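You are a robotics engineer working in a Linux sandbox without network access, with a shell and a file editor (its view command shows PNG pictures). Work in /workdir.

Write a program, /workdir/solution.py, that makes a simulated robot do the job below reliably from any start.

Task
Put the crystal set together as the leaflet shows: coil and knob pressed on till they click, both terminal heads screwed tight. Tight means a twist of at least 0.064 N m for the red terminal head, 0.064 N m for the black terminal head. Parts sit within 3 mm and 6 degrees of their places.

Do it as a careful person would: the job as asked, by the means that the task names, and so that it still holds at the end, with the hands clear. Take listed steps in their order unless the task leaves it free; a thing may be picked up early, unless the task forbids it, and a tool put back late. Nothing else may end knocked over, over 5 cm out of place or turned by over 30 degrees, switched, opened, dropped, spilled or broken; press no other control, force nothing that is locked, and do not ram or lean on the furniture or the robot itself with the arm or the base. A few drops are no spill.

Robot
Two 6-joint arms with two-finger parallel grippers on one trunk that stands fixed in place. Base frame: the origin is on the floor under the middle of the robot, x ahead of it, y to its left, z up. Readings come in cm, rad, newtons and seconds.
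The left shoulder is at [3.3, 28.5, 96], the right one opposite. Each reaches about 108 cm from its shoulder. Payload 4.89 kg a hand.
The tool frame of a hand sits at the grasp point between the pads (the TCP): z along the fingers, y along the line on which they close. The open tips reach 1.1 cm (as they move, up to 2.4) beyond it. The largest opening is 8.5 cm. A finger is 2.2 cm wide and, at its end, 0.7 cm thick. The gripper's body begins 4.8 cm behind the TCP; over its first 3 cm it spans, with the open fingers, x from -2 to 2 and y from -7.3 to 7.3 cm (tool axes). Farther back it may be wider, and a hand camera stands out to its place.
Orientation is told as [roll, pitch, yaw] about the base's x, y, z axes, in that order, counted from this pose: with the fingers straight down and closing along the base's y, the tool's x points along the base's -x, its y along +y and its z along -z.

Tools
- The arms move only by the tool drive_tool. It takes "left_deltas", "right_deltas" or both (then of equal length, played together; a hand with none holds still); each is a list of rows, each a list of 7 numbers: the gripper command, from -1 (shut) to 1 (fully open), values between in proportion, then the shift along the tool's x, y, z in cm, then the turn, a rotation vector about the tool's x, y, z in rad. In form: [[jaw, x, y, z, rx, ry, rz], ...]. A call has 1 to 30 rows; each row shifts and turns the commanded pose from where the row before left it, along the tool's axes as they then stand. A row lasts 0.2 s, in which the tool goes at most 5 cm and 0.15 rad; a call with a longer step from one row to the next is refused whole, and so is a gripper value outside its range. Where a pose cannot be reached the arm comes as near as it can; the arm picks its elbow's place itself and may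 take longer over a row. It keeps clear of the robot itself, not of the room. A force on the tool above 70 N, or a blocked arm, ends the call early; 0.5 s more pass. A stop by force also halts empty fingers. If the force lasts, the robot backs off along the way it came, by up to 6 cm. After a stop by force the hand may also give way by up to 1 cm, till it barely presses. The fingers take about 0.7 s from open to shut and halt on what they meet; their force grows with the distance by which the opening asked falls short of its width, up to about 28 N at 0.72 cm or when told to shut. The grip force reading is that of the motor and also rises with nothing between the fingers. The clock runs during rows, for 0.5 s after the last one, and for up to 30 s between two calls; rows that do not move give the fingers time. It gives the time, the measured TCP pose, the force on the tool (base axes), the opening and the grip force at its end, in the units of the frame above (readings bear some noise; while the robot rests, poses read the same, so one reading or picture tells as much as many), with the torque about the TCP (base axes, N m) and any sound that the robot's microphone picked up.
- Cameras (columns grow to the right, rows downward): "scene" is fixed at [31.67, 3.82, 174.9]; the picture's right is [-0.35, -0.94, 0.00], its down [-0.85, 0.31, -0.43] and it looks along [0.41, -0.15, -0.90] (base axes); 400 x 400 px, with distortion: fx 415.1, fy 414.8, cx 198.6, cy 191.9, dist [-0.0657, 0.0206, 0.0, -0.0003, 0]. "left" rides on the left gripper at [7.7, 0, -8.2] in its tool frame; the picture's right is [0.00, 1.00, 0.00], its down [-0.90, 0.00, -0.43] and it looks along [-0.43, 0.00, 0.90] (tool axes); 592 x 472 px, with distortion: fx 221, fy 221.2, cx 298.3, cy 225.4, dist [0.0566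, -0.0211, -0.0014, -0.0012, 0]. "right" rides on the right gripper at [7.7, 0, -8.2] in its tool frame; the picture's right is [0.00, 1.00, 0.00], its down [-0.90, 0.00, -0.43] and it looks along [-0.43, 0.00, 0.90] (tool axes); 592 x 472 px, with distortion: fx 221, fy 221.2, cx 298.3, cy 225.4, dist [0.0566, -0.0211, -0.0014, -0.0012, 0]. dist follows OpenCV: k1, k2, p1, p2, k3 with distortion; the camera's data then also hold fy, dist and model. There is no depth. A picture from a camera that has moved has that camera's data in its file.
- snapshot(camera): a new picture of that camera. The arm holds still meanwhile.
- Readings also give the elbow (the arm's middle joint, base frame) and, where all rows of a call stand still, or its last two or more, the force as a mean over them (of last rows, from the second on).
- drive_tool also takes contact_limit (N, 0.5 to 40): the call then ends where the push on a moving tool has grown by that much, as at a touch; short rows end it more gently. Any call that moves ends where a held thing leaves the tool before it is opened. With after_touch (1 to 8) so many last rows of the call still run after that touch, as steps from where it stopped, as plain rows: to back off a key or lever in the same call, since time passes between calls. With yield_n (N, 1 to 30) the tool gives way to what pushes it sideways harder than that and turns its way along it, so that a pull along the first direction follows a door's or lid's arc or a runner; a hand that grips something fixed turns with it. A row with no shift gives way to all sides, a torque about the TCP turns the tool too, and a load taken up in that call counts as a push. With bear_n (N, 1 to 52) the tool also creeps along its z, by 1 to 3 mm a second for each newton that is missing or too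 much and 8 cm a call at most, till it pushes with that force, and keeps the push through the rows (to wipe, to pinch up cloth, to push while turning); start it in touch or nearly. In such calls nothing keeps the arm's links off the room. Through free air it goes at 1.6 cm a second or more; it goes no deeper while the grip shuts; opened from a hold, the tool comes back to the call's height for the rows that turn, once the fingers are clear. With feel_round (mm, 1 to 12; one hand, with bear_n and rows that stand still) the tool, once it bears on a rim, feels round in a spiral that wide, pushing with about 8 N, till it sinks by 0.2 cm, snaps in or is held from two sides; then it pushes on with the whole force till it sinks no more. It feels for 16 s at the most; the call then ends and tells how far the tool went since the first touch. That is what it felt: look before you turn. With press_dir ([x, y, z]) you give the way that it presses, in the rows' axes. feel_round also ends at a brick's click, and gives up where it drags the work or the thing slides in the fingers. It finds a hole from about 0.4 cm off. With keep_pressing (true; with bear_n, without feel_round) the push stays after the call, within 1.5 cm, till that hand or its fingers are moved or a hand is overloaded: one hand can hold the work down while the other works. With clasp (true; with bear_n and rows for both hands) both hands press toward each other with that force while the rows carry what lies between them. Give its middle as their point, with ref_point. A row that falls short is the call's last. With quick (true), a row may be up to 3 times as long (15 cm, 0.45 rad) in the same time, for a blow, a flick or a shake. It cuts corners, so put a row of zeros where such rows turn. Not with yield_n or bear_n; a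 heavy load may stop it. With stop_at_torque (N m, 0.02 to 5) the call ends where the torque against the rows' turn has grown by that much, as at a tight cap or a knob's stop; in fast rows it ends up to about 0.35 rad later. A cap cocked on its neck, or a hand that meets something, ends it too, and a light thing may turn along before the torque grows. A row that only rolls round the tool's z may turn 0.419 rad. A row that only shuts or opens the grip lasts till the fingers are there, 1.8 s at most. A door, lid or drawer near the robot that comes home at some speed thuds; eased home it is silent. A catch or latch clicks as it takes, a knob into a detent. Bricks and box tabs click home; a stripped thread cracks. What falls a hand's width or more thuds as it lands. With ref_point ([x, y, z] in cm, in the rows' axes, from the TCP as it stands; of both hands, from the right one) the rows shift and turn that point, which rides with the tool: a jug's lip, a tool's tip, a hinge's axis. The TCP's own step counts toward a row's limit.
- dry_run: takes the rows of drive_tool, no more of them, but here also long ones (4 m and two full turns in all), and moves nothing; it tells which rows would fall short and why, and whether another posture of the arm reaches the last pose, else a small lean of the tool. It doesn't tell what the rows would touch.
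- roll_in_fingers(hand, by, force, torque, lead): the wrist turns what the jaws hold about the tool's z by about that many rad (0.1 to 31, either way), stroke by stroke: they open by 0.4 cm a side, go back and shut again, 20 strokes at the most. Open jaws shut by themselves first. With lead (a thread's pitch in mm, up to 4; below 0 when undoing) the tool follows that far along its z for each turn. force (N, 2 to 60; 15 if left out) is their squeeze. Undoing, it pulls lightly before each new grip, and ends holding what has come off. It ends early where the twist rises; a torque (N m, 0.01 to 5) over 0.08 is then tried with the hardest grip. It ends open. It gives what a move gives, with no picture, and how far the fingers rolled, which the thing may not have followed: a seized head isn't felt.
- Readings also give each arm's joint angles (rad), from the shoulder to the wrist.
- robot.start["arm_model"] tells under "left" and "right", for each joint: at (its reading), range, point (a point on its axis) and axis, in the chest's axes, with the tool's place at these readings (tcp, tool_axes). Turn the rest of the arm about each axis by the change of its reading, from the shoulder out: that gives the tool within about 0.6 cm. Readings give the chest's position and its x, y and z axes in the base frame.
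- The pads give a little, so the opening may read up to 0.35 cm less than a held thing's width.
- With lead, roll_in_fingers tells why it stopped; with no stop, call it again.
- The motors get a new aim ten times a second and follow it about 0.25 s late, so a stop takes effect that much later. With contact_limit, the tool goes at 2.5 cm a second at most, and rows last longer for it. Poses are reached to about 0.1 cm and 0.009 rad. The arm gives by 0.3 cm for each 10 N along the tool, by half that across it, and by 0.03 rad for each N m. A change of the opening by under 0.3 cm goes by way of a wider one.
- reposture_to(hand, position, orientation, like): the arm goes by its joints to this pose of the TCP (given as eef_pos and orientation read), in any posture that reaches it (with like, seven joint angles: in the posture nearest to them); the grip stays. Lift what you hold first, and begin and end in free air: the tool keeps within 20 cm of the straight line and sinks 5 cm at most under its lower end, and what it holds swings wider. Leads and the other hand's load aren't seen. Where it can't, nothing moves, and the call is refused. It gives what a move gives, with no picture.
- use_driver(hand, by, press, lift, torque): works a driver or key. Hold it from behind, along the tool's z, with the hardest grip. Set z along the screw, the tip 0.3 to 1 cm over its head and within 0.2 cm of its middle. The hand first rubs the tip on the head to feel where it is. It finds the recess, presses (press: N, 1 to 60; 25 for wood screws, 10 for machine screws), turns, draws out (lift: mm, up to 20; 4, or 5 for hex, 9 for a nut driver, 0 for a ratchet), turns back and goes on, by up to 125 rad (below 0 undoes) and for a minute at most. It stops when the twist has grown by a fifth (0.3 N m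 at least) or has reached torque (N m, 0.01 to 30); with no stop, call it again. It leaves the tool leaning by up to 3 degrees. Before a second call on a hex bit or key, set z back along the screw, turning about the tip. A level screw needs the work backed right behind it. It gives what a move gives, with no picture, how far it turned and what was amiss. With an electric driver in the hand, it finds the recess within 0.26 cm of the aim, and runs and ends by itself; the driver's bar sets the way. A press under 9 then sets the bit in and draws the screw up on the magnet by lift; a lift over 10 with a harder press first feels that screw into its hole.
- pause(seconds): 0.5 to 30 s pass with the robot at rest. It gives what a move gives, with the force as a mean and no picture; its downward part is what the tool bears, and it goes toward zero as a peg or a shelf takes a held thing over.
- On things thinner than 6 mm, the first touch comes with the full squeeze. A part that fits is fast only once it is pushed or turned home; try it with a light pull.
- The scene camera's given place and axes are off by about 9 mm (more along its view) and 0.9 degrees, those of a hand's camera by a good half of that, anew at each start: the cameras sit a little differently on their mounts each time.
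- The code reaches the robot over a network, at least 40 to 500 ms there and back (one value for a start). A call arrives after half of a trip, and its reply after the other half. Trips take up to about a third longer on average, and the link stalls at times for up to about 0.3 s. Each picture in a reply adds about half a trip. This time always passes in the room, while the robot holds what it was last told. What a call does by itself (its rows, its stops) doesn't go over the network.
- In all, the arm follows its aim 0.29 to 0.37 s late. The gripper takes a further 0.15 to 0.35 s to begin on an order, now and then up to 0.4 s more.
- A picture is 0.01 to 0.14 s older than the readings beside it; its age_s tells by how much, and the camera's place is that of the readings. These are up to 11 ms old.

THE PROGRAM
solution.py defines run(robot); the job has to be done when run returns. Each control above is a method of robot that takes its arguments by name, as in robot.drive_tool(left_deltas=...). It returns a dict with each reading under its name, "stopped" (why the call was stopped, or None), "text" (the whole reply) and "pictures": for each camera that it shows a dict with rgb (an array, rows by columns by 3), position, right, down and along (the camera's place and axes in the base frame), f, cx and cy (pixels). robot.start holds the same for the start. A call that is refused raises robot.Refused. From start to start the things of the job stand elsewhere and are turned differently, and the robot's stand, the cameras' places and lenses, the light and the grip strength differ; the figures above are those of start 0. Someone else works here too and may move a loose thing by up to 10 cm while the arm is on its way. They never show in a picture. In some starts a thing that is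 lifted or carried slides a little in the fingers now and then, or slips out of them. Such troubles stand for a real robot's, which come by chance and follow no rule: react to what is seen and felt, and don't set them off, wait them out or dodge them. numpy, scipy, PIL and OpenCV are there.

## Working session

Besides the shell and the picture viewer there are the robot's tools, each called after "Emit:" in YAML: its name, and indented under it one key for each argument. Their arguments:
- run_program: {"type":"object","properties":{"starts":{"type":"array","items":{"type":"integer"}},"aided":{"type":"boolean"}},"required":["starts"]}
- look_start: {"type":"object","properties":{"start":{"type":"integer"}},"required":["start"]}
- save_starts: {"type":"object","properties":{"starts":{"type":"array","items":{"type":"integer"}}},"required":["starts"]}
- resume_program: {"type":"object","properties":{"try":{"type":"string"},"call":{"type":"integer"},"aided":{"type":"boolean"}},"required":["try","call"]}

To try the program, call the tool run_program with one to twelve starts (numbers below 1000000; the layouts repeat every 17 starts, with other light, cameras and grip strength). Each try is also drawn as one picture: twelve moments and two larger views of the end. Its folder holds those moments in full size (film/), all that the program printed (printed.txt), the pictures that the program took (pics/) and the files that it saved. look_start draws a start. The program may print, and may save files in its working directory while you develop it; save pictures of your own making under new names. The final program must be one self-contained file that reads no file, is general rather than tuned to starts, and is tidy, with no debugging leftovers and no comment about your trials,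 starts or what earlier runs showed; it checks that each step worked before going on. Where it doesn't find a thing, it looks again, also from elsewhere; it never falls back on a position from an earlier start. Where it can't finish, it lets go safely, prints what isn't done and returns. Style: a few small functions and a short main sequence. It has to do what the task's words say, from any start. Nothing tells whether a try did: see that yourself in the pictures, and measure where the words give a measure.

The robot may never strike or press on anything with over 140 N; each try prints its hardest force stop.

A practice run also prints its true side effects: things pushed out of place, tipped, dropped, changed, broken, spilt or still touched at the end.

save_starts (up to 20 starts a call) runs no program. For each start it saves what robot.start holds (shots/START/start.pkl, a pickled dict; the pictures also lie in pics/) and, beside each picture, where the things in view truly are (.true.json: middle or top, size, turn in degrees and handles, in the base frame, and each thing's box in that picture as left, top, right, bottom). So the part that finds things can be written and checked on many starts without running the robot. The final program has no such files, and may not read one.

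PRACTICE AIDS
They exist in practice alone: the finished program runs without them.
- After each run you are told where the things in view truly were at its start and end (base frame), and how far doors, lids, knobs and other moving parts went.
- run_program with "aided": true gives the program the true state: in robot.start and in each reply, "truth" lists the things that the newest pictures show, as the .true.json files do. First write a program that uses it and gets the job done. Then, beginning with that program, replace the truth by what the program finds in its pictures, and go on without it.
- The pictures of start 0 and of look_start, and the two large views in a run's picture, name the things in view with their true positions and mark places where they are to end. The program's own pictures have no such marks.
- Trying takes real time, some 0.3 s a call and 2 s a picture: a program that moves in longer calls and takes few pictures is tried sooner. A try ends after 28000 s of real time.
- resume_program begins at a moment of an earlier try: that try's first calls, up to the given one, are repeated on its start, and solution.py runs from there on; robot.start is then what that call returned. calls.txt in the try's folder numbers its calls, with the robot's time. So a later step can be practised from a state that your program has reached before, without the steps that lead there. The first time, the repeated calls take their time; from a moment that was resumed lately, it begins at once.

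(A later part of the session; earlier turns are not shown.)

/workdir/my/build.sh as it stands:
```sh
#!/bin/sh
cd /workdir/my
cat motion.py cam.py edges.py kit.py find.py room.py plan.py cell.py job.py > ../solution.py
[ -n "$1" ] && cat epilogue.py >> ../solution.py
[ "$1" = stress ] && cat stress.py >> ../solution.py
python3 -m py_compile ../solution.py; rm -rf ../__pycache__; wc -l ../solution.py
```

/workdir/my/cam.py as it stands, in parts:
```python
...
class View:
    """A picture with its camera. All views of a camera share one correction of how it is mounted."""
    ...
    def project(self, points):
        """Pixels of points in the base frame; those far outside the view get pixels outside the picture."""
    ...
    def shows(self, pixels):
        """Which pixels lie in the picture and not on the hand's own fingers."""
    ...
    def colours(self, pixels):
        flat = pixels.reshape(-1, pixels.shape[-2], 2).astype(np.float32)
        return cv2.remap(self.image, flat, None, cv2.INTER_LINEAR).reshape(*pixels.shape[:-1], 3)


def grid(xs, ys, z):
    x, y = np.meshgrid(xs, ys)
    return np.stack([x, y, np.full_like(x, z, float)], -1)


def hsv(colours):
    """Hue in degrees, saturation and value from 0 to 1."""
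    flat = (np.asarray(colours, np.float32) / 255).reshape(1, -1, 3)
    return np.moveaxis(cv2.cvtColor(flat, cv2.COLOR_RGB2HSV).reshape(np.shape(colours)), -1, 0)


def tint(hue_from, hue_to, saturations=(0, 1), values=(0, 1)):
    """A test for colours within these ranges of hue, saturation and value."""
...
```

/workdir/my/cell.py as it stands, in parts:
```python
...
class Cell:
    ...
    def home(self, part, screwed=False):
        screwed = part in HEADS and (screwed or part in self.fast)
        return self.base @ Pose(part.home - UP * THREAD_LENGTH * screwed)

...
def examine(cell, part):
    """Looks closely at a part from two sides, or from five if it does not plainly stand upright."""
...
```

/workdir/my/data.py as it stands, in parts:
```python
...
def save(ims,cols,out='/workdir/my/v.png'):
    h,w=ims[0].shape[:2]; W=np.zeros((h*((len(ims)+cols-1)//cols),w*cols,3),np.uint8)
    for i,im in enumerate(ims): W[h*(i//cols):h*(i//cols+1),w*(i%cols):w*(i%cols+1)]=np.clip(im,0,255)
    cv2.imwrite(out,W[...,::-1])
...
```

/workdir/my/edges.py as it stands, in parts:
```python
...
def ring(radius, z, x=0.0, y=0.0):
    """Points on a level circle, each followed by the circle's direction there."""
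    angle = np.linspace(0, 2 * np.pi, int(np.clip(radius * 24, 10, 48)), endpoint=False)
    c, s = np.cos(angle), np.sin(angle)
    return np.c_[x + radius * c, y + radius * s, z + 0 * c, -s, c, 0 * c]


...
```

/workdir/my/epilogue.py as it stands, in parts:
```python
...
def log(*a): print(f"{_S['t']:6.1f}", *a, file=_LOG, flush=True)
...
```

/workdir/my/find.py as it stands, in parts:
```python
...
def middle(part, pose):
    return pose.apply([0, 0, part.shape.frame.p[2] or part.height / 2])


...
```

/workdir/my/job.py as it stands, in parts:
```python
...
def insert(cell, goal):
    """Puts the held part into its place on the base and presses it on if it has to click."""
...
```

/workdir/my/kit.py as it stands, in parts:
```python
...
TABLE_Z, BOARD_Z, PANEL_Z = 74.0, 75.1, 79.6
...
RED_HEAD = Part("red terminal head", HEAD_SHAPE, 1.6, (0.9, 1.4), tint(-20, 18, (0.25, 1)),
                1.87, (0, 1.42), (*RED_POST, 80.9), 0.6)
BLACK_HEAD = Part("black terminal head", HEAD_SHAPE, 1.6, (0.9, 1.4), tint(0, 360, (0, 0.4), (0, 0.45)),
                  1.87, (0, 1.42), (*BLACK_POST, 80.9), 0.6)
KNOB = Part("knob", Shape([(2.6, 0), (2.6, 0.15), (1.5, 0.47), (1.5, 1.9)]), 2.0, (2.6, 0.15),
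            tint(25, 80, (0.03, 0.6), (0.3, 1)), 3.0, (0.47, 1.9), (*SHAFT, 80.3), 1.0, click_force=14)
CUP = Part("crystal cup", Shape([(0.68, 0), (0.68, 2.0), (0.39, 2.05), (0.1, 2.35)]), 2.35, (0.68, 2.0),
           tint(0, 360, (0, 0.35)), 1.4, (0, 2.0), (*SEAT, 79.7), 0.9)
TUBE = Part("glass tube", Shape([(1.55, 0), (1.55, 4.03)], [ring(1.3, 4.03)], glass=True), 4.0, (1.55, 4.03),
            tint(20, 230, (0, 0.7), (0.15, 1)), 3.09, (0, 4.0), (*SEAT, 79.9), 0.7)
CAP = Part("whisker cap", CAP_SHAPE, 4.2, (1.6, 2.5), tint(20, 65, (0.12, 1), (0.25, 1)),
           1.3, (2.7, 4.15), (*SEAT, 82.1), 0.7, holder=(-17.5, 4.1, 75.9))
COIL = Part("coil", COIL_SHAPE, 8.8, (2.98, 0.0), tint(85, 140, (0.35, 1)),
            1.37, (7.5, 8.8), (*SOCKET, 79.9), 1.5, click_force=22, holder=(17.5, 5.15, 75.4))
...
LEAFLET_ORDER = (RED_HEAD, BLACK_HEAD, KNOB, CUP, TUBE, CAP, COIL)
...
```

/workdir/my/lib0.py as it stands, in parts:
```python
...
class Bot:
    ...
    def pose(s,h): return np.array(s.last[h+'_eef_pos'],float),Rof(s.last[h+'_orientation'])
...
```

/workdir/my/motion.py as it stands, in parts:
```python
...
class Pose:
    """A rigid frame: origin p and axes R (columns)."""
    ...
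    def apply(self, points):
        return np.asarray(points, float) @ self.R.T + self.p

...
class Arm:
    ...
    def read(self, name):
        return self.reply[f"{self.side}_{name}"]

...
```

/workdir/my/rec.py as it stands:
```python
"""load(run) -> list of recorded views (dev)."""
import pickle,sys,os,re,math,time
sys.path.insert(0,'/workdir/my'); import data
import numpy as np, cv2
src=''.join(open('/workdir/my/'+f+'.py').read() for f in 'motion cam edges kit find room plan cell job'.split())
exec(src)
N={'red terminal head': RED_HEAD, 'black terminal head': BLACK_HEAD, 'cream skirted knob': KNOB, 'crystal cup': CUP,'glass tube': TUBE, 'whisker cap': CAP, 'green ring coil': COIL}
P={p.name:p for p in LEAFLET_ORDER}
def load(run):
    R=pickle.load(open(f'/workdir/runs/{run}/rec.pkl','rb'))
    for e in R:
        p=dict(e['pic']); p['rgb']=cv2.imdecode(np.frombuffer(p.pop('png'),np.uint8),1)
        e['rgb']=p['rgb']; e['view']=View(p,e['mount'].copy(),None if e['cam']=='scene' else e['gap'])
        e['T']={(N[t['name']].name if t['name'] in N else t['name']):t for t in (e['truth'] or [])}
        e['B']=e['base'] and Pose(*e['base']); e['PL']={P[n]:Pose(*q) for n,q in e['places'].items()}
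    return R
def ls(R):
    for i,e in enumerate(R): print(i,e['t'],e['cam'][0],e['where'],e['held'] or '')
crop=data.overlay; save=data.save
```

Emit:
run_program:
  starts: [95,80,87,88,91]
  aided: true

```text
start 95: the program ran to its end; ended at 4109 s after 1311 calls; force stops 0; side effects: none; picture: runs/020_start95/film.png
truly, at the start (base frame, cm): crystal set middle [56.7, -42.8, 78.3], turned 99.0 degrees; crystal cup middle [40.9, -42.6, 76.3], turned 11.0 degrees; glass tube middle [34.5, -50.6, 77.1], turned 114.0 degrees; whisker cap middle [52.5, -27.9, 78.0], turned -90.0 degrees; green ring coil middle [53.7, -62.9, 79.8], turned -90.0 degrees; cream skirted knob middle [30.6, -42.3, 75.7], turned 76.0 degrees; red terminal head middle [58.8, -23.1, 75.9], turned 179.0 degrees; black terminal head middle [33.1, -63.3, 75.9], turned 77.0 degrees; blue t-shirt middle [52.2, -1.2, 78.8]; wash basket middle [50.0, -2.0, 76.5], turned -180.0 degrees; folded blue t-shirt middle [48.4, -91.4, 76.9], turned -89.0 degrees; yellow duster middle [78.4, -5.6, 75.8]
truly, at the end (base frame, cm): crystal set middle [56.7, -42.8, 78.3], turned 99.0 degrees; crystal cup middle [43.0, -42.8, 75.8], turned 61.0 degrees; glass tube middle [55.7, -48.2, 81.9], turned 136.0 degrees; whisker cap middle [55.6, -36.2, 81.2], turned 149.0 degrees; green ring coil middle [53.2, -56.7, 79.1], turned -80.0 degrees; cream skirted knob middle [57.9, -40.2, 81.6], turned -27.0 degrees; red terminal head middle [62.1, -48.8, 81.7], turned -151.0 degrees; black terminal head middle [59.9, -35.3, 81.7], turned 80.0 degrees; teal job board middle [48.6, -45.4, 75.8], turned -90.0 degrees
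drop red terminal head
Trying again: dropped.
OK red terminal head 214
Trying again: the black terminal head has been moved.
drop black terminal head
Trying again: dropped.
OK black terminal head 218
drop knob
Trying again: dropped.
Trying again: the knob is not where it was expected.
Trying again: the knob is not where it was expected.
Trying again: the knob is not where it was expected.
Trying again: the knob is not where it was expected.
Trying again: the knob is not where it was expected.
Trying again: the knob is not where it was expected.
Trying again: the knob is not where it was expected.
FAILED knob
drop crystal cup
Trying again: dropped.
Trying again: the crystal cup is not where it was expected.
Trying again: the crystal cup is not where it was expected.
Trying again: the crystal cup is not where it was expected.
Trying again: the crystal cup is not where it was expected.
Trying again: the crystal cup is not where it was expected.
Trying again: the crystal cup is not where it was expected.
Trying again: the crystal cup is not where it was expected.
Trying again: the crystal cup is not where it was expected.
FAILED crystal cup
drop glass tube
Trying again: dropped.
OK glass tube 138
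drop whisker cap
Trying again: dropped.
Trying again: the whisker cap is not where it was expected.
Trying again: the whisker cap is not where it was expected.
Trying again: the whisker cap is not where it was expected.
Trying again: the whisker cap is not where it was expected.
Trying again: the whisker cap is not where it was expected.
Trying again: the whisker cap is not where it was expected.
Trying again: the whisker cap is not where it was expected.
Trying again: the whisker cap is not where it was expected.
FAILED whisker cap
drop coil
Trying again: dropped.
Trying again: the coil is not where it was expected.
Trying again: the coil is not where it was expected.
Trying again: the coil is not where it was expected.
Trying again: the coil is not where it was expected.
Trying again: the coil is not where it was expected.
Trying again: the coil is not where it was expected.
Trying again: the coil is not where it was expected.
Trying again: the coil is not where it was expected.
FAILED coil
The crystal set is put together.
time 4109.1 calls 1311 cpu 2153

start 80: the program ran to its end; ended at 3670 s after 1204 calls; force stops 0; side effects: none; picture: runs/020_start80/film.png
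truly, at the start (base frame, cm): crystal set middle [75.7, 2.8, 78.3], turned -45.0 degrees; crystal cup middle [52.0, -1.6, 75.2], turned 9.0 degrees; glass tube middle [69.0, 20.8, 77.1], turned 66.0 degrees; whisker cap middle [64.7, 16.6, 78.0], turned -45.0 degrees; green ring coil middle [90.2, -7.4, 79.8], turned -45.0 degrees; cream skirted knob middle [72.1, -10.4, 76.1], turned -51.0 degrees; red terminal head middle [62.6, -15.1, 74.8], turned -47.0 degrees; black terminal head middle [77.0, 18.9, 75.9], turned -157.0 degrees; blue t-shirt middle [44.9, 36.1, 78.8]; wash basket middle [43.8, 33.9, 76.5], turned -135.0 degrees; yellow duster middle [66.5, 51.4, 75.8]; teal job board middle [74.2, 1.4, 75.8], turned -45.0 degrees
truly, at the end (base frame, cm): crystal set middle [75.7, 2.8, 78.3], turned -45.0 degrees; crystal cup middle [54.3, -6.9, 74.7], turned 135.0 degrees; glass tube middle [69.5, 18.0, 76.7], turned 21.0 degrees; whisker cap middle [64.7, 16.6, 78.0], turned -45.0 degrees; green ring coil middle [90.2, -7.4, 79.8], turned -45.0 degrees; cream skirted knob middle [70.2, -10.4, 76.1], turned 1.0 degrees; red terminal head middle [67.7, 4.5, 81.7], turned 155.0 degrees; black terminal head middle [77.0, 18.9, 75.9], turned -157.0 degrees; blue t-shirt middle [44.9, 36.1, 78.8]; wash basket middle [43.8, 33.9, 76.5], turned -135.0 degrees
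drop red terminal head
Trying again: dropped.
OK red terminal head 310
Trying again: the black terminal head is not where it was expected.
Trying again: the black terminal head is not where it was expected.
Trying again: the black terminal head is not where it was expected.
Trying again: the black terminal head is not where it was expected.
Trying again: the black terminal head is not where it was expected.
Trying again: the black terminal head is not where it was expected.
Trying again: the black terminal head is not where it was expected.
Trying again: the black terminal head is not where it was expected.
Trying again: the black terminal head is not where it was expected.
FAILED black terminal head
drop knob
Trying again: dropped.
Trying again: the knob is not where it was expected.
Trying again: the knob is not where it was expected.
Trying again: the knob is not where it was expected.
Trying again: the knob is not where it was expected.
Trying again: the knob is not where it was expected.
Trying again: the knob is not where it was expected.
Trying again: the knob is not where it was expected.
Trying again: the knob is not where it was expected.
FAILED knob
drop crystal cup
Trying again: dropped.
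Trying again: the crystal cup is not where it was expected.
Trying again: the crystal cup is not where it was expected.
Trying again: the crystal cup is not where it was expected.
Trying again: the crystal cup is not where it was expected.
Trying again: the crystal cup is not where it was expected.
Trying again: the crystal cup is not where it was expected.
Trying again: the crystal cup is not where it was expected.
Trying again: the crystal cup is not where it was expected.
FAILED crystal cup
drop glass tube
Trying again: dropped.
Trying again: the glass tube is not where it was expected.
Trying again: the glass tube is not where it was expected.
Trying again: the glass tube is not where it was expected.
Trying again: the glass tube is not where it was expected.
Trying again: the glass tube is not where it was expected.
Trying again: the glass tube is not where it was expected.
Trying again: the glass tube is not where it was expected.
Trying again: the glass tube is not where it was expected.
FAILED glass tube
Stopped: the glass tube could not be put on. Not done: black terminal head, knob, crystal cup, glass tube, whisker cap, coil
time 3669.6 calls 1204 cpu 1927

start 87: the program ran to its end; ended at 2158 s after 778 calls; force stops 0; side effects: none; picture: runs/020_start87/film.png
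truly, at the start (base frame, cm): crystal set middle [68.5, -5.5, 78.3], turned -139.0 degrees; crystal cup middle [54.6, 14.1, 76.3], turned 32.0 degrees; glass tube middle [75.6, 16.3, 77.1], turned 26.0 degrees; whisker cap middle [63.6, 16.2, 78.0], turned -45.0 degrees; green ring coil middle [89.1, -7.7, 79.8], turned -45.0 degrees; cream skirted knob middle [80.6, -17.7, 76.1], turned 11.0 degrees; red terminal head middle [61.1, 20.7, 75.9], turned -95.0 degrees; black terminal head middle [93.4, -5.0, 75.9], turned 59.0 degrees; blue t-shirt middle [44.9, 36.1, 78.8]; wash basket middle [43.8, 33.9, 76.5], turned -135.0 degrees; yellow duster middle [66.5, 51.4, 75.8]; crystal set leaflet middle [98.3, 27.8, 87.3], turned -45.0 degrees; teal job board middle [73.2, 1.1, 75.8], turned -45.0 degrees; folded blue t-shirt middle [105.9, -30.4, 76.9], turned -44.0 degrees
truly, at the end (base frame, cm): crystal set middle [68.3, -5.5, 78.3], turned -139.0 degrees; crystal cup middle [68.1, -1.3, 80.4], turned 58.0 degrees; glass tube middle [73.4, -3.4, 81.9], turned 28.0 degrees; whisker cap middle [63.6, 16.2, 78.0], turned -45.0 degrees; green ring coil middle [89.1, -7.7, 79.8], turned -45.0 degrees; cream skirted knob middle [65.9, -3.9, 81.3], turned 18.0 degrees; red terminal head middle [70.6, 2.3, 81.7], turned -70.0 degrees; black terminal head middle [60.3, -6.7, 81.7], turned 84.0 degrees; blue t-shirt middle [44.9, 36.1, 78.8]; wash basket middle [43.8, 33.9, 76.5], turned -135.0 degrees
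drop red terminal head
Trying again: dropped.
Trying again: the red terminal head has been moved.
OK red terminal head 264
drop black terminal head
Trying again: dropped.
OK black terminal head 130
drop knob
Trying again: dropped.
OK knob 124
drop crystal cup
Trying again: dropped.
Trying again: the crystal cup is not where it was expected.
Trying again: the crystal cup is not where it was expected.
Trying again: the crystal cup is not where it was expected.
Trying again: the crystal cup is not where it was expected.
Trying again: the crystal cup is not where it was expected.
Trying again: the crystal cup is not where it was expected.
Trying again: the crystal cup is not where it was expected.
Trying again: the crystal cup is not where it was expected.
FAILED crystal cup
drop glass tube
Trying again: dropped.
Trying again: the glass tube is not where it was expected.
Trying again: the glass tube is not where it was expected.
Trying again: the glass tube is not where it was expected.
Trying again: the glass tube is not where it was expected.
Trying again: the glass tube is not where it was expected.
Trying again: the glass tube is not where it was expected.
Trying again: the glass tube is not where it was expected.
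Trying again: the glass tube is not where it was expected.
FAILED glass tube
Stopped: the glass tube could not be put on. Not done: crystal cup, glass tube, whisker cap, coil
time 2157.5 calls 778 cpu 1247

start 88: the program ran to its end; ended at 2818 s after 933 calls; force stops 0; side effects: none; picture: runs/020_start88/film.png
truly, at the start (base frame, cm): crystal set middle [77.7, 9.3, 78.3], turned -102.0 degrees; crystal cup middle [61.9, -4.0, 75.2], turned -72.0 degrees; glass tube middle [54.2, 12.2, 77.1], turned 5.0 degrees; whisker cap middle [64.7, 23.7, 78.0], turned -45.0 degrees; green ring coil middle [90.2, -0.4, 79.8], turned -45.0 degrees; cream skirted knob middle [68.7, -7.8, 76.1], turned 180.0 degrees; red terminal head middle [76.3, -12.1, 75.9], turned 44.0 degrees; black terminal head middle [48.8, 19.2, 75.9], turned 176.0 degrees; teal job board middle [74.2, 8.5, 75.8], turned -45.0 degrees; blue t-shirt middle [44.9, 43.2, 78.8]; wash basket middle [43.8, 41.0, 76.5], turned -135.0 degrees; crystal set leaflet middle [97.9, 31.7, 87.3], turned -31.0 degrees
truly, at the end (base frame, cm): crystal set middle [77.7, 9.2, 78.3], turned -101.0 degrees; crystal cup middle [80.4, 13.9, 80.9], turned 44.0 degrees; glass tube middle [77.1, 13.5, 81.8], turned -7.0 degrees; whisker cap middle [64.7, 23.7, 78.0], turned -45.0 degrees; green ring coil middle [90.2, -0.4, 79.8], turned -45.0 degrees; cream skirted knob middle [74.0, 7.0, 81.6], turned -158.0 degrees; red terminal head middle [74.7, 16.7, 81.7], turned 86.0 degrees; black terminal head middle [72.0, 3.4, 81.7], turned -37.0 degrees; blue t-shirt middle [44.9, 43.2, 78.8]; wash basket middle [43.8, 41.0, 76.5], turned -135.0 degrees
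drop red terminal head
Trying again: dropped.
OK red terminal head 210
drop black terminal head
Trying again: dropped.
OK black terminal head 138
drop knob
Trying again: dropped.
Trying again: the knob is not where it was expected.
Trying again: the knob is not where it was expected.
Trying again: the knob is not where it was expected.
Trying again: the knob is not where it was expected.
Trying again: the knob is not where it was expected.
Trying again: the knob is not where it was expected.
Trying again: the knob is not where it was expected.
Trying again: the knob is not where it was expected.
FAILED knob
drop crystal cup
Trying again: dropped.
Trying again: the crystal cup is not where it was expected.
Trying again: the crystal cup is not where it was expected.
Trying again: the crystal cup is not where it was expected.
Trying again: the crystal cup is not where it was expected.
Trying again: the crystal cup is not where it was expected.
OK crystal cup 729
drop glass tube
Trying again: dropped.
Trying again: the glass tube is not where it was expected.
Trying again: the glass tube is not where it was expected.
Trying again: the glass tube is not where it was expected.
Trying again: the glass tube is not where it was expected.
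Trying again: the glass tube is not where it was expected.
Trying again: the glass tube is not where it was expected.
Trying again: the glass tube is not where it was expected.
Trying again: the glass tube is not where it was expected.
FAILED glass tube
Stopped: the glass tube could not be put on. Not done: knob, glass tube, whisker cap, coil
time 2818.2 calls 933 cpu 1578

start 91: the program ran to its end; ended at 3094 s after 1086 calls; force stops 0; side effects: none; picture: runs/020_start91/film.png
truly, at the start (base frame, cm): crystal set middle [81.0, 13.7, 78.3], turned 145.0 degrees; crystal cup middle [67.9, -9.9, 75.2], turned 153.0 degrees; glass tube middle [76.4, 1.3, 77.1], turned -46.0 degrees; whisker cap middle [68.2, 20.2, 78.0], turned -45.0 degrees; green ring coil middle [93.7, -3.9, 79.8], turned -45.0 degrees; cream skirted knob middle [78.0, -18.2, 76.1], turned 150.0 degrees; red terminal head middle [68.4, -0.1, 75.9], turned -51.0 degrees; black terminal head middle [58.9, -4.0, 74.8], turned 64.0 degrees; blue t-shirt middle [48.4, 39.6, 78.8]; wash basket middle [47.4, 37.5, 76.5], turned -135.0 degrees; yellow duster middle [70.0, 55.0, 75.8]; teal job board middle [77.8, 4.9, 75.8], turned -45.0 degrees
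truly, at the end (base frame, cm): crystal set middle [81.0, 13.7, 78.3], turned 145.0 degrees; crystal cup middle [79.1, -3.4, 75.8], turned -179.0 degrees; glass tube middle [84.2, 9.2, 81.9], turned -148.0 degrees; whisker cap middle [66.8, 14.7, 76.6], turned 141.0 degrees; green ring coil middle [82.3, 9.0, 82.9], turned -82.0 degrees; cream skirted knob middle [82.0, 16.5, 81.3], turned 179.0 degrees; red terminal head middle [89.1, 13.4, 81.7], turned -28.0 degrees; black terminal head middle [78.0, 21.3, 81.7], turned 72.0 degrees; blue t-shirt middle [48.4, 39.6, 78.8]; wash basket middle [47.4, 37.5, 76.5], turned -135.0 degrees
drop red terminal head
Trying again: dropped.
OK red terminal head 207
drop black terminal head
Trying again: dropped.
OK black terminal head 122
drop knob
Trying again: dropped.
OK knob 122
drop crystal cup
Trying again: dropped.
Trying again: the crystal cup is not where it was expected.
Trying again: the crystal cup is not where it was expected.
Trying again: the crystal cup is not where it was expected.
Trying again: the crystal cup is not where it was expected.
Trying again: the crystal cup is not where it was expected.
Trying again: the crystal cup is not where it was expected.
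Trying again: the crystal cup is not where it was expected.
Trying again: the crystal cup is not where it was expected.
FAILED crystal cup
drop glass tube
Trying again: dropped.
OK glass tube 125
drop whisker cap
Trying again: dropped.
Trying again: the whisker cap is not where it was expected.
Trying again: the whisker cap is not where it was expected.
Trying again: the whisker cap is not where it was expected.
Trying again: there is no room to look.
Trying again: the whisker cap is not where it was expected.
Trying again: the whisker cap is not where it was expected.
Trying again: the whisker cap is not where it was expected.
Trying again: the whisker cap is not where it was expected.
FAILED whisker cap
drop coil
Trying again: dropped.
Trying again: the coil is not where it was expected.
Trying again: the coil is not where it was expected.
Trying again: the coil is not where it was expected.
Trying again: the coil is not where it was expected.
Trying again: the coil is not where it was expected.
Trying again: the coil is not where it was expected.
Trying again: the coil is not where it was expected.
Trying again: the coil is not where it was expected.
FAILED coil
The crystal set is put together.
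time 3094.2 calls 1086 cpu 2159
```

```bash
cd /workdir; my/build.sh dev; cat > my/fl <<'EOF'
#!/bin/bash
# fl RUN name n: survey and examine results for one part
grep "likeliest_pose.*$2\|examine.*$2\|DROP $2" /workdir/runs/$1/log.txt | grep -v TROUBLE | sed -e 's/terminal head/head/' -e 's/([0-9.]*s) //' -e 's/ (t=[0-9.]*)//' -e 's/ home.*//' -e 's/likeliest_pose/lk/' | head -${3:-4} | cut -c1-200
EOF
chmod +x my/fl
for x in "95 knob" "95 crystal" "95 whisker" "95 coil" "80 black" "80 knob" "80 crystal" "80 glass" "87 crystal" "87 glass" "88 knob" "88 crystal" "88 glass" "91 crystal" "91 whisker" "91 coil"; do set -- $x; echo "== $x"; my/fl 020_start$1 $2 40 | awk '/DROP/{d=1;n=0;next} d&&n<2{print;n++} {if(NR<=3)a[NR]=$0} END{if(!d)for(i=1;i<=3;i++)print a[i]}'; done
```

```text
1461 ../solution.py
== 95 knob
 587.5 >> lk knob mid [36.66 -13.32 76.73] foot z 76.38 tilt 70 yaw -180 TRUE [57.4, -40.3, 81.6] yaw -6.0 tilt 21 z [79.4, 83.8]
 695.4 >> lk knob mid [56.26 -75.96 76.50] foot z 76.75 tilt 104 yaw 179 TRUE [57.4, -40.3, 81.6] yaw -6.0 tilt 21 z [79.4, 83.8]
== 95 crystal
1374.3 >> lk crystal cup mid [38.25 -17.71 76.49] foot z 75.67 tilt 46 yaw 52 TRUE [43.0, -42.8, 75.8] yaw 61.0 tilt 90 z [74.9, 76.7]
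1485.5 >> lk crystal cup mid [62.83 -77.74 75.27] foot z 74.22 tilt 26 yaw -152 TRUE [43.0, -42.8, 75.8] yaw 61.0 tilt 90 z [74.9, 76.7]
== 95 whisker
2395.9 >> lk whisker cap mid [52.39 -28.43 76.82] foot z 74.79 tilt 15 yaw 170 TRUE [55.6, -36.2, 81.2] yaw 149.0 tilt 45 z [78.5, 83.9]
2502.2 >> lk whisker cap mid [35.22 -15.37 75.47] foot z 73.86 tilt 40 yaw 176 TRUE [55.6, -36.2, 81.2] yaw 149.0 tilt 45 z [78.5, 83.9]
== 95 coil
3283.3 >> lk coil mid [52.99 -55.98 80.92] foot z 75.10 tilt 0 yaw -82 TRUE [53.2, -56.7, 79.1] yaw -80.0 tilt 40 z [73.8, 84.4]
3396.0 >> lk coil mid [53.15 -56.29 80.92] foot z 75.10 tilt 0 yaw -80 TRUE [53.2, -56.7, 79.1] yaw -80.0 tilt 40 z [73.8, 84.4]
== 80 black
  43.1 >> lk black head mid [76.97 18.97 75.90] foot z 75.10 tilt 0 yaw -45 TRUE [77.0, 18.9, 75.9] yaw -157.0 tilt 0 z [75.1, 76.7]
 368.1 >> lk black head mid [97.63 -19.38 75.19] foot z 74.86 tilt 65 yaw 47 TRUE [77.0, 18.9, 75.9] yaw -157.0 tilt 0 z [75.1, 76.7]
 471.6 >> lk black head mid [85.65 -32.06 75.14] foot z 74.80 tilt 64 yaw 39 TRUE [77.0, 18.9, 75.9] yaw -157.0 tilt 0 z [75.1, 76.7]
== 80 knob
1206.7 >> lk knob mid [70.16 -10.42 78.04] foot z 77.04 tilt 1 yaw -70 TRUE [70.2, -10.4, 76.1] yaw 1.0 tilt 180 z [75.1, 77.1]
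1312.0 >> lk knob mid [61.57 34.48 76.60] foot z 76.60 tilt 90 yaw -149 TRUE [70.2, -10.4, 76.1] yaw 1.0 tilt 180 z [75.1, 77.1]
== 80 crystal
2075.8 >> lk crystal cup mid [97.92 -18.92 75.46] foot z 74.38 tilt 23 yaw -105 TRUE [54.3, -6.9, 74.7] yaw 135.0 tilt 89 z [73.7, 75.7]
2175.7 >> lk crystal cup mid [85.13 -32.11 75.37] foot z 74.45 tilt 38 yaw -137 TRUE [54.3, -6.9, 74.7] yaw 135.0 tilt 89 z [73.7, 75.7]
== 80 glass
2912.0 >> lk glass tube mid [43.32 13.77 76.38] foot z 75.08 tilt 49 yaw -140 TRUE [69.5, 18.0, 76.7] yaw 21.0 tilt 90 z [74.5, 78.8]
3012.3 >> lk glass tube mid [105.89 -11.78 75.55] foot z 75.55 tilt 90 yaw 156 TRUE [69.5, 18.0, 76.7] yaw 21.0 tilt 90 z [74.5, 78.8]
== 87 crystal
 592.7 >> lk crystal cup mid [61.34 -16.51 74.68] foot z 74.68 tilt 90 yaw 134 TRUE [68.1, -1.3, 80.4] yaw 58.0 tilt 90 z [79.7, 81.1]
 680.5 >> lk crystal cup mid [50.04 21.84 75.39] foot z 74.25 tilt 15 yaw 38 TRUE [68.1, -1.3, 80.4] yaw 58.0 tilt 90 z [79.7, 81.1]
== 87 glass
1376.5 >> lk glass tube mid [94.83 -18.89 76.53] foot z 75.29 tilt 52 yaw 47 TRUE [73.4, -3.4, 81.9] yaw 28.0 tilt 0 z [79.9, 83.9]
1473.3 >> lk glass tube mid [45.19 17.97 76.28] foot z 75.18 tilt 56 yaw -135 TRUE [73.4, -3.4, 81.9] yaw 28.0 tilt 0 z [79.9, 83.9]
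== 88 knob
 419.0 >> lk knob mid [41.08 22.97 75.00] foot z 74.00 tilt 0 yaw -45 TRUE [74.0, 7.0, 81.6] yaw -158.0 tilt 22 z [79.3, 83.9]
 526.6 >> lk knob mid [43.41 23.87 76.60] foot z 76.60 tilt 90 yaw -156 TRUE [74.0, 7.0, 81.6] yaw -158.0 tilt 22 z [79.3, 83.9]
== 88 crystal
1288.7 >> lk crystal cup mid [50.09 27.38 75.32] foot z 74.47 tilt 44 yaw 3 TRUE [60.9, 8.3, 75.8] yaw -138.0 tilt 90 z [74.8, 76.8]
1390.5 >> lk crystal cup mid [75.39 35.59 75.38] foot z 74.46 tilt 38 yaw -69 TRUE [60.9, 8.3, 75.8] yaw -138.0 tilt 90 z [74.8, 76.8]
== 88 glass
2023.1 >> lk glass tube mid [87.28 -21.81 75.81] foot z 75.06 tilt 68 yaw 45 TRUE [77.1, 13.5, 81.8] yaw -7.0 tilt 4 z [79.7, 83.9]
2127.6 >> lk glass tube mid [54.37 30.24 76.99] foot z 76.47 tilt 75 yaw -136 TRUE [77.1, 13.5, 81.8] yaw -7.0 tilt 4 z [79.7, 83.9]
== 91 crystal
 523.0 >> lk crystal cup mid [42.23 4.54 75.17] foot z 74.00 tilt 0 yaw -45 TRUE [81.9, 6.4, 80.9] yaw 86.0 tilt 0 z [79.7, 82.0]
 615.6 >> lk crystal cup mid [95.01 15.37 75.39] foot z 74.43 tilt 35 yaw -55 TRUE [81.9, 6.4, 80.9] yaw 86.0 tilt 0 z [79.7, 82.0]
== 91 whisker
1434.2 >> lk whisker cap mid [44.29 17.97 76.02] foot z 73.96 tilt 11 yaw -95 TRUE [66.8, 14.6, 76.6] yaw 141.0 tilt 57 z [73.7, 79.5]
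1534.0 >> lk whisker cap mid [68.16 20.45 77.41] foot z 75.31 tilt 4 yaw 117 TRUE [66.8, 14.6, 76.6] yaw 141.0 tilt 57 z [73.7, 79.5]
== 91 coil
2226.7 >> lk coil mid [90.87 16.04 78.80] foot z 74.31 tilt 40 yaw -46 TRUE [82.3, 9.1, 82.9] yaw -85.0 tilt 53 z [78.2, 87.5]
2342.4 >> lk coil mid [89.29 8.76 77.23] foot z 74.97 tilt 67 yaw 88 TRUE [82.3, 9.1, 82.9] yaw -85.0 tilt 53 z [78.2, 87.5]
```

```bash
cd /workdir && cat > my/cases.py <<'EOF'
"""Lost-part cases: each survey after the first, with the part that was sought."""
exec(open('/workdir/my/rec.py').read())
import glob
def surveys(R):
    out=[]; i=0
    while i<len(R):
        if all(j<len(R) and R[j]['where'].startswith('snapshot<look<survey') for j in range(i,i+6)): out.append(i); i+=6
        else: i+=1
    return out
def truth_of(R,i,n=9):
    T={}
    for e in R[max(i-30,0):i+n]: T.update(e['T'])
    return T
if __name__=='__main__':
    C=[]
    for run in sorted(glob.glob('/workdir/runs/020*')+glob.glob('/workdir/runs/019*')+glob.glob('/workdir/runs/018*')):
        run=run.split('/')[-1]; R=load(run); seen={}
        for i in surveys(R):
            lost=[p for p in LEAFLET_ORDER if p not in R[i]['PL']]
            key=(tuple(p.name for p in lost))
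            seen[key]=seen.get(key,0)+1
            if seen[key]<=3 and i+9<len(R): C.append(dict(run=run,i=i,lost=key,n=seen[key],rec=[{k:v for k,v in e.items() if k in('pic','mount','gap','cam','base','board','places','t','where','truth')} for e in pickle.load(open(f'/workdir/runs/{run}/rec.pkl','rb'))[i:i+15]],T=truth_of(R,i)))
        print(run,{tuple(n[:5] for n in k):v for k,v in seen.items() if len(k)<7})
    pickle.dump(C,open('/workdir/my/cases.pkl','wb')); print(len(C))
EOF
python3 my/cases.py; my/lg 020_start80 30 370 | grep 'resight\|likeliest\|DROP' | cut -c1-200
```

```text
  43.1 >> likeliest_pose red head mid [62.57 -15.13 74.83] foot z 75.63 tilt 180 yaw -0 TRUE [62.6, -15.1, 74.8] yaw -47.0 tilt 180 z [74.0, 75.7]
  43.1 >> likeliest_pose coil mid [90.14 -7.36 81.22] foot z 75.40 tilt 0 yaw -45 TRUE [90.2, -7.4, 79.8] yaw -45.0 tilt 0 z [75.4, 84.2]
  43.1 >> likeliest_pose knob mid [72.03 -10.39 76.10] foot z 75.10 tilt 0 yaw -45 TRUE [72.1, -10.4, 76.1] yaw -51.0 tilt 0 z [75.1, 77.1]
  43.1 >> likeliest_pose whisker cap mid [64.63 16.67 78.00] foot z 75.90 tilt 0 yaw -45 TRUE [64.7, 16.6, 78.0] yaw -45.0 tilt 0 z [75.9, 80.1]
  43.1 >> likeliest_pose black head mid [76.97 18.97 75.90] foot z 75.10 tilt 0 yaw -45 TRUE [77.0, 18.9, 75.9] yaw -157.0 tilt 0 z [75.1, 76.7]
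  43.1 >> likeliest_pose crystal cup mid [52.00 -1.56 75.17] foot z 74.00 tilt 0 yaw -45 TRUE [52.0, -1.6, 75.2] yaw 9.0 tilt 0 z [74.0, 76.3]
  43.1 >> likeliest_pose glass tube mid [68.94 20.83 77.10] foot z 75.10 tilt 0 yaw -45 TRUE [69.0, 20.8, 77.1] yaw 66.0 tilt 0 z [75.1, 79.1]
  91.6 >> resight red head 0.75 1.00
 154.3 >> resight red head 0.74 1.00
 193.3 >> resight red head 0.73 1.00
 203.4 !! DROP red head 3 6
 243.0 >> resight coil 0.74 1.00
 243.0 >> resight knob 0.74 1.00
 243.0 >> resight whisker cap 0.60 0.92
 243.0 >> resight black head 0.66 0.82
 243.0 >> resight crystal cup 0.74 0.92
 243.0 >> resight glass tube 0.69 1.00
 243.0 >> likeliest_pose red head mid [62.81 6.27 75.90] foot z 75.10 tilt 0 yaw -45 TRUE [62.8, 6.2, 75.9] yaw 106.0 tilt 0 z [75.1, 76.7]
 275.8 >> resight red head 0.67 1.00
 368.1 >> resight coil 0.60 1.00
 368.1 >> resight knob 0.74 1.00
 368.1 >> resight whisker cap 0.64 0.93
 368.1 >> resight crystal cup 0.70 0.79
 368.1 >> resight glass tube 0.62 1.00
 368.1 >> likeliest_pose black head mid [97.63 -19.38 75.19] foot z 74.86 tilt 65 yaw 47 TRUE [77.0, 18.9, 75.9] yaw -157.0 tilt 0 z [75.1, 76.7]bash:  6076 Killed                     python3 my/cases.py
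```

```bash
cd /workdir && free -g | head -2; du -sh runs/020_start95/rec.pkl; df -h . | tail -1; my/lg 020_start80 295 335 | grep -v 'travel<\|set_gap\|rise' | cut -c1-200
```

```text
               total        used        free      shared  buff/cache   available
Mem:               3           0           3           0           0           3
191M	runs/020_start95/rec.pkl
/dev/vda        252G  5.6G   76G   7% /
 295.9 #118 r press<lower<insert 8 {'bear_n': 5.0, } [67.74 4.59 83.56] [0.00 0.00 0.53] F [-1.3 -2.4 -0.1] T [-0.07 0.04 0.00] gap 1.85 31.4
 295.9 >> lower red head off [-0.00 -0.00 0.13]
 302.5 #122 snap 41 snapshot<look<examine 
 306.8 #124 snap 42 snapshot<look<examine 
 306.8 >> support 0.66
 306.8 >> refit_base [75.64 2.85] -44.9 TRUE [75.7, 2.8, 78.3] yaw -45.0 tilt 0 z [75.1, 81.5]
 306.8 >> standing_pose 0.67 red head mid [67.74 4.58 81.70] foot z 80.90 tilt 0 yaw -45
 306.8 >> colour_share 1.00
 306.8 >> examine red head mid [67.74 4.58 81.70] foot z 80.90 tilt 0 yaw -45 TRUE [67.7, 4.5, 81.7] yaw 155.0 tilt 0 z [80.9, 82.5] home [67.72 4.54 81.70]
 312.0 #126 snap 43 snapshot<look<examine 
 316.3 #128 snap 44 snapshot<look<examine 
 316.3 >> support 0.64
 316.3 >> refit_base [75.64 2.85] -44.9 TRUE [75.7, 2.8, 78.3] yaw -45.0 tilt 0 z [75.1, 81.5]
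 316.3 >> standing_pose 0.66 red head mid [67.73 4.61 81.70] foot z 80.90 tilt 0 yaw -45
 316.3 >> colour_share 1.00
 316.3 >> examine red head mid [67.73 4.61 81.70] foot z 80.90 tilt 0 yaw -45 TRUE [67.7, 4.5, 81.7] yaw 155.0 tilt 0 z [80.9, 82.5] home [67.71 4.53 81.70]
 316.3 >> plan black head right cost 4.21 grip 2.70 w 1.87 [0.00 0.20 0.00] [0.06 0.00 2.79] goal [77.35 -5.07 80.90] tilt 0.0
 322.2 #130 snap 45 snapshot<look<examine 
 326.6 #132 snap 46 snapshot<look<examine 
 326.6 >> standing_pose 0.64 black head mid [76.99 18.96 75.90] foot z 75.10 tilt 0 yaw -45
 326.6 >> colour_share 0.12
 326.6 !! TROUBLE in examine the black head is not where it was expected
 326.6 !! TROUBLE in advance the black head is not where it was expected
```

```bash
cd /workdir && cat > my/rec.py <<'EOF'
"""load(run) -> list of recorded views (dev)."""
import pickle,sys,os,re,math,time
sys.path.insert(0,'/workdir/my'); import data
import numpy as np, cv2
src=''.join(open('/workdir/my/'+f+'.py').read() for f in 'motion cam edges kit find room plan cell job'.split())
exec(src)
N={'red terminal head': RED_HEAD, 'black terminal head': BLACK_HEAD, 'cream skirted knob': KNOB, 'crystal cup': CUP,'glass tube': TUBE, 'whisker cap': CAP, 'green ring coil': COIL}
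P={p.name:p for p in LEAFLET_ORDER}
class E(dict):
    def __missing__(e,k):
        if k=='rgb': return cv2.imdecode(np.frombuffer(e['pic']['png'],np.uint8),1)
        if k=='view': return View(dict(e['pic'],rgb=e['rgb']),e['mount'].copy(),None if e['cam']=='scene' else e['gap'])
        if k=='T': return {(N[t['name']].name if t['name'] in N else t['name']):t for t in (e['truth'] or [])}
        if k=='B': return e['base'] and Pose(*e['base'])
        if k=='PL': return {P[n]:Pose(*q) for n,q in e['places'].items()}
        raise KeyError(k)
def load(run): return [E(e) for e in pickle.load(open(f'/workdir/runs/{run}/rec.pkl','rb'))]
def ls(R):
    for i,e in enumerate(R): print(i,e['t'],e['cam'][0],e['where'],e['held'] or '')
crop=data.overlay; save=data.save
EOF
python3 - <<'EOF'
s=open('/workdir/my/cases.py').read()
s=s.replace("""rec=[{k:v for k,v in e.items() if k in('pic','mount','gap','cam','base','board','places','t','where','truth')} for e in pickle.load(open(f'/workdir/runs/{run}/rec.pkl','rb'))[i:i+15]],T=truth_of(R,i)))""","""T=truth_of(R,i))); pickle.dump([dict(e) for e in R[i:i+15]],open(f'/workdir/my/cases/{run}_{i}.pkl','wb'))""")
s=s.replace("    C=[]\n","    C=[]; os.makedirs('/workdir/my/cases',exist_ok=True)\n")
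open('/workdir/my/cases.py','w').write(s)
EOF
python3 my/cases.py
cat > /tmp/v.py <<'EOF'
exec(open('/workdir/my/rec.py').read())
R=load('020_start80'); ims=[]
for i in (1,2,5,45,46):
    e=R[i]; v=e['view']; pose=R[45]['PL'][BLACK_HEAD]; pts=pose.apply(ring(.67,1.26)[:,:3]); c=v.colours(v.project(pts)); print(np.round(np.median(hsv(c),axis=1),2))
    ims.append(crop(v,pts,middle(BLACK_HEAD,pose),80,280))
save(ims,5)
EOF
python3 /tmp/v.py
```

```text
018_start51 {('coil',): 10}
018_start52 {('black',): 1}
018_start53 {('black',): 11}
018_start54 {}
018_start55 {('whisk',): 5, ('coil',): 1}
018_start57 {}
018_start58 {}
018_start60 {('black',): 11}
018_start61 {('knob',): 11}
018_start62 {('knob',): 11}
018_start63 {('red t',): 3}
018_start64 {('red t',): 1, ('black',): 1}
019_start65 {}
019_start66 {}
019_start67 {('black',): 2, ('glass',): 1}
019_start68 {('knob',): 1}
019_start69 {}
019_start70 {}
019_start72 {('cryst',): 1}
019_start73 {('black',): 1}
019_start75 {('cryst',): 1}
019_start77 {}
019_start78 {('red t',): 1}
019_start79 {('coil',): 1}
020_start80 {('red t',): 1, ('black',): 8, ('black', 'knob'): 8, ('black', 'knob', 'cryst'): 8, ('black', 'knob', 'cryst', 'glass'): 8}
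020_start87 {('red t',): 2, ('black',): 1, ('knob',): 1, ('cryst',): 8, ('cryst', 'glass'): 8}
020_start88 {('red t',): 1, ('black',): 1, ('knob',): 8, ('knob', 'cryst'): 6, ('knob', 'glass'): 8}
020_start91 {('red t',): 1, ('black',): 1, ('knob',): 1, ('cryst',): 8, ('cryst', 'glass'): 1, ('cryst', 'whisk'): 8, ('cryst', 'whisk', 'coil'): 8}
020_start95 {('red t',): 1, ('black',): 2, ('knob',): 7, ('knob', 'cryst'): 8, ('knob', 'cryst', 'glass'): 1, ('knob', 'cryst', 'whisk'): 8, ('knob', 'cryst', 'whisk', 'coil'): 8}
126
[62.66  0.35  0.27]
[49.79  0.33  0.28]
[35.54  0.34  0.21]
[28.1   0.45  0.14]
[28.08  0.44  0.16]
```

View /workdir/my/v.png

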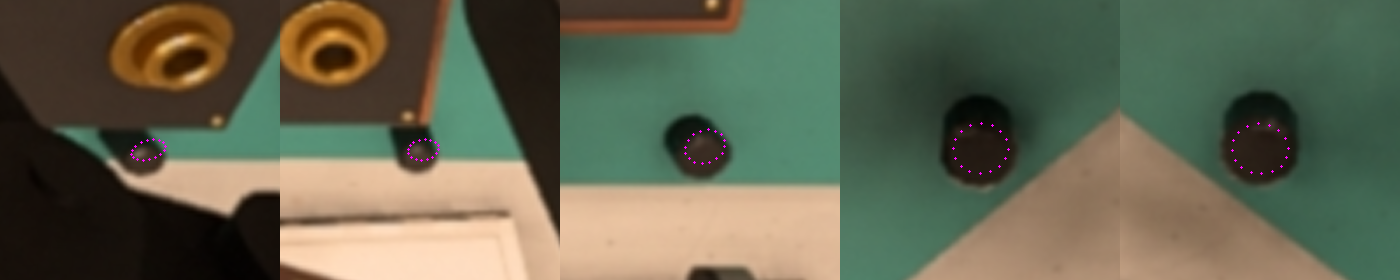

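```bash
cd /workdir && cat > /tmp/v.py <<'EOF'
exec(open('/workdir/my/rec.py').read())
import glob
for run in sorted(glob.glob('/workdir/runs/01[89]*')+glob.glob('/workdir/runs/020*')):
    R=load(run.split('/')[-1]); board=Pose(*R[12]['board'])
    for cam in ('right','left'):
        B=[];T=[]
        for e in [e for e in R if e['cam']==cam][:24:2]:
            v=e['view']; px=v.project(board.apply(grid(np.arange(-27,28,1.5),np.arange(-15.5,16,1.5),BOARD_Z))); c=v.colours(px)[v.shows(px)]
            if not len(c): continue
            c=c[tint(135,192,(.25,1),(.12,1))(c)]
            if len(c)>30: B.append(np.median(c,0))
            px=v.project(board.apply(grid(np.arange(-27,28,1.5),np.array([-20,-19,-18,18,19,20.]),TABLE_Z))); c=v.colours(px)[v.shows(px)]
            if len(c)>20: T.append(np.median(c,0))
        if len(B)>2 and T:
            B=np.array(B);T=np.array(T); b=np.median(B,0); t=np.median(T,0)
            print(run[-2:],cam[0],'board',b.round().astype(int),'r/g b/g',(b/b[1])[::2].round(2),'sd',(B/B[:,1:2]).std(0)[::2].round(2),'g',B[:,1].min().round(),B[:,1].max().round(),'table',t.round().astype(int),(t/t[1])[::2].round(2),'b/t',(b/t).round(2))
EOF
python3 /tmp/v.py
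```

```text
51 r board [ 72 131 117] r/g b/g [0.55 0.89] sd [0.02 0.  ] g 105.0 140.0 table [150 154 137] [0.97 0.89] b/t [0.48 0.85 0.85]
51 l board [ 82 150 130] r/g b/g [0.54 0.87] sd [0.02 0.01] g 121.0 172.0 table [176 166 144] [1.06 0.87] b/t [0.46 0.9  0.9 ]
52 r board [ 82 154 139] r/g b/g [0.53 0.9 ] sd [0.01 0.  ] g 148.0 175.0 table [188 178 160] [1.06 0.9 ] b/t [0.43 0.86 0.87]
52 l board [ 78 154 145] r/g b/g [0.51 0.94] sd [0.03 0.01] g 113.0 176.0 table [181 189 172] [0.96 0.91] b/t [0.43 0.82 0.84]
53 r board [ 90 163 149] r/g b/g [0.55 0.91] sd [0.02 0.  ] g 131.0 170.0 table [199 194 177] [1.02 0.91] b/t [0.45 0.84 0.84]
54 r board [ 90 157 141] r/g b/g [0.57 0.9 ] sd [0.01 0.  ] g 149.0 182.0 table [214 198 178] [1.08 0.9 ] b/t [0.42 0.79 0.79]
55 r board [ 67 122 112] r/g b/g [0.55 0.91] sd [0.02 0.01] g 99.0 143.0 table [160 153 139] [1.05 0.91] b/t [0.42 0.8  0.8 ]
57 r board [ 94 176 163] r/g b/g [0.54 0.92] sd [0.01 0.  ] g 167.0 217.0 table [208 201 185] [1.04 0.92] b/t [0.45 0.88 0.88]
57 l board [ 93 169 156] r/g b/g [0.55 0.92] sd [0.02 0.01] g 136.0 189.0 table [166 164 150] [1.01 0.91] b/t [0.56 1.03 1.04]
58 r board [ 87 171 158] r/g b/g [0.51 0.92] sd [0.01 0.  ] g 162.0 181.0 table [196 202 185] [0.97 0.92] b/t [0.44 0.85 0.86]
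58 l board [ 82 146 133] r/g b/g [0.57 0.91] sd [0.03 0.  ] g 118.0 160.0 table [201 195 178] [1.03 0.91] b/t [0.41 0.75 0.75]
60 r board [103 194 179] r/g b/g [0.53 0.92] sd [0.01 0.01] g 142.0 212.0 table [214 215 197] [1.   0.92] b/t [0.48 0.9  0.91]
61 r board [ 63 123 116] r/g b/g [0.52 0.94] sd [0.02 0.  ] g 98.0 141.0 table [153 155 147] [0.99 0.95] b/t [0.41 0.79 0.79]
62 r board [ 89 157 143] r/g b/g [0.57 0.91] sd [0.01 0.01] g 141.0 191.0 table [213 202 184] [1.05 0.91] b/t [0.42 0.78 0.77]
62 l board [ 87 153 139] r/g b/g [0.57 0.91] sd [0.02 0.01] g 109.0 181.0 table [202 196 179] [1.03 0.91] b/t [0.43 0.78 0.78]
63 r board [ 99 180 165] r/g b/g [0.55 0.92] sd [0.02 0.  ] g 158.0 205.0 table [240 229 210] [1.05 0.92] b/t [0.41 0.78 0.78]
64 r board [104 189 171] r/g b/g [0.55 0.91] sd [0.01 0.  ] g 150.0 222.0 table [225 214 193] [1.05 0.9 ] b/t [0.46 0.88 0.88]
64 l board [ 90 155 139] r/g b/g [0.58 0.9 ] sd [0.03 0.  ] g 142.0 167.0 table [198 186 165] [1.07 0.89] b/t [0.45 0.83 0.84]
65 r board [ 94 179 167] r/g b/g [0.53 0.93] sd [0.02 0.  ] g 166.0 197.0 table [203 199 183] [1.02 0.92] b/t [0.46 0.9  0.91]
65 l board [ 99 177 162] r/g b/g [0.56 0.91] sd [0.03 0.  ] g 144.0 200.0 table [211 207 189] [1.02 0.92] b/t [0.47 0.86 0.85]
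66 r board [ 79 142 125] r/g b/g [0.55 0.88] sd [0.02 0.  ] g 118.0 156.0 table [181 170 145] [1.06 0.86] b/t [0.44 0.84 0.86]
66 l board [ 77 135 118] r/g b/g [0.57 0.87] sd [0.03 0.  ] g 102.0 154.0 table [174 164 143] [1.06 0.87] b/t [0.44 0.82 0.82]
67 r board [ 74 152 142] r/g b/g [0.48 0.93] sd [0.01 0.01] g 128.0 159.0 table [166 174 163] [0.95 0.94] b/t [0.44 0.88 0.87]
68 r board [ 85 154 147] r/g b/g [0.56 0.96] sd [0.01 0.  ] g 146.0 176.0 table [196 189 181] [1.04 0.96] b/t [0.44 0.82 0.81]
68 l board [ 94 165 156] r/g b/g [0.57 0.95] sd [0.04 0.  ] g 160.0 194.0 table [211 195 184] [1.08 0.94] b/t [0.45 0.85 0.85]
69 r board [111 199 176] r/g b/g [0.56 0.89] sd [0.01 0.  ] g 191.0 212.0 table [242 227 200] [1.07 0.88] b/t [0.46 0.88 0.88]
69 l board [ 83 149 137] r/g b/g [0.56 0.92] sd [0.03 0.01] g 127.0 178.0 table [150 138 125] [1.09 0.91] b/t [0.56 1.08 1.09]
70 r board [ 89 149 133] r/g b/g [0.6  0.89] sd [0.02 0.  ] g 101.0 169.0 table [208 191 170] [1.09 0.89] b/t [0.43 0.78 0.78]
72 r board [101 171 152] r/g b/g [0.59 0.89] sd [0.01 0.01] g 133.0 205.0 table [218 198 177] [1.1  0.89] b/t [0.47 0.86 0.86]
73 r board [ 89 168 151] r/g b/g [0.53 0.9 ] sd [0.02 0.  ] g 143.0 200.0 table [194 195 176] [1.  0.9] b/t [0.46 0.86 0.86]
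73 l board [ 90 170 148] r/g b/g [0.53 0.87] sd [0.03 0.  ] g 147.0 180.0 table [218 209 182] [1.04 0.87] b/t [0.41 0.81 0.81]
75 r board [ 96 169 151] r/g b/g [0.57 0.89] sd [0.02 0.  ] g 150.0 183.0 table [209 194 172] [1.08 0.89] b/t [0.46 0.87 0.88]
75 l board [ 87 156 145] r/g b/g [0.56 0.93] sd [0.03 0.01] g 98.0 183.0 table [208 201 187] [1.03 0.93] b/t [0.42 0.77 0.77]
77 r board [ 91 165 154] r/g b/g [0.55 0.93] sd [0.02 0.01] g 108.0 188.0 table [196 192 177] [1.02 0.92] b/t [0.46 0.86 0.87]
77 l board [ 85 157 143] r/g b/g [0.54 0.91] sd [0.02 0.01] g 120.0 172.0 table [155 150 135] [1.04 0.9 ] b/t [0.55 1.04 1.06]
78 r board [ 84 143 129] r/g b/g [0.58 0.9 ] sd [0.03 0.01] g 111.0 162.0 table [196 189 169] [1.04 0.9 ] b/t [0.43 0.76 0.76]
78 l board [ 64 123 109] r/g b/g [0.52 0.88] sd [0.01 0.01] g 114.0 148.0 table [142 147 129] [0.97 0.88] b/t [0.45 0.84 0.84]
79 r board [ 77 148 141] r/g b/g [0.52 0.95] sd [0.01 0.  ] g 124.0 170.0 table [186 186 176] [1.   0.95] b/t [0.41 0.8  0.8 ]
79 l board [ 92 166 161] r/g b/g [0.55 0.97] sd [0.02 0.01] g 135.0 190.0 table [229 228 220] [1.   0.97] b/t [0.4  0.73 0.73]
80 r board [ 90 139 114] r/g b/g [0.65 0.82] sd [0.02 0.  ] g 116.0 150.0 table [198 163 134] [1.22 0.82] b/t [0.45 0.85 0.85]
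87 r board [ 83 151 138] r/g b/g [0.55 0.92] sd [0.04 0.  ] g 105.0 162.0 table [197 191 175] [1.03 0.92] b/t [0.42 0.79 0.79]
88 r board [109 189 169] r/g b/g [0.58 0.89] sd [0.02 0.  ] g 145.0 213.0 table [237 231 208] [1.03 0.9 ] b/t [0.46 0.82 0.81]
91 r board [ 82 143 129] r/g b/g [0.57 0.9 ] sd [0.01 0.  ] g 124.0 163.0 table [186 172 154] [1.08 0.89] b/t [0.44 0.83 0.84]
91 l board [ 78 137 125] r/g b/g [0.57 0.91] sd [0.02 0.  ] g 99.0 162.0 table [175 166 152] [1.06 0.92] b/t [0.45 0.83 0.82]
95 r board [ 96 156 134] r/g b/g [0.62 0.86] sd [0.03 0.01] g 98.0 203.0 table [241 225 195] [1.07 0.87] b/t [0.4  0.69 0.69]
```

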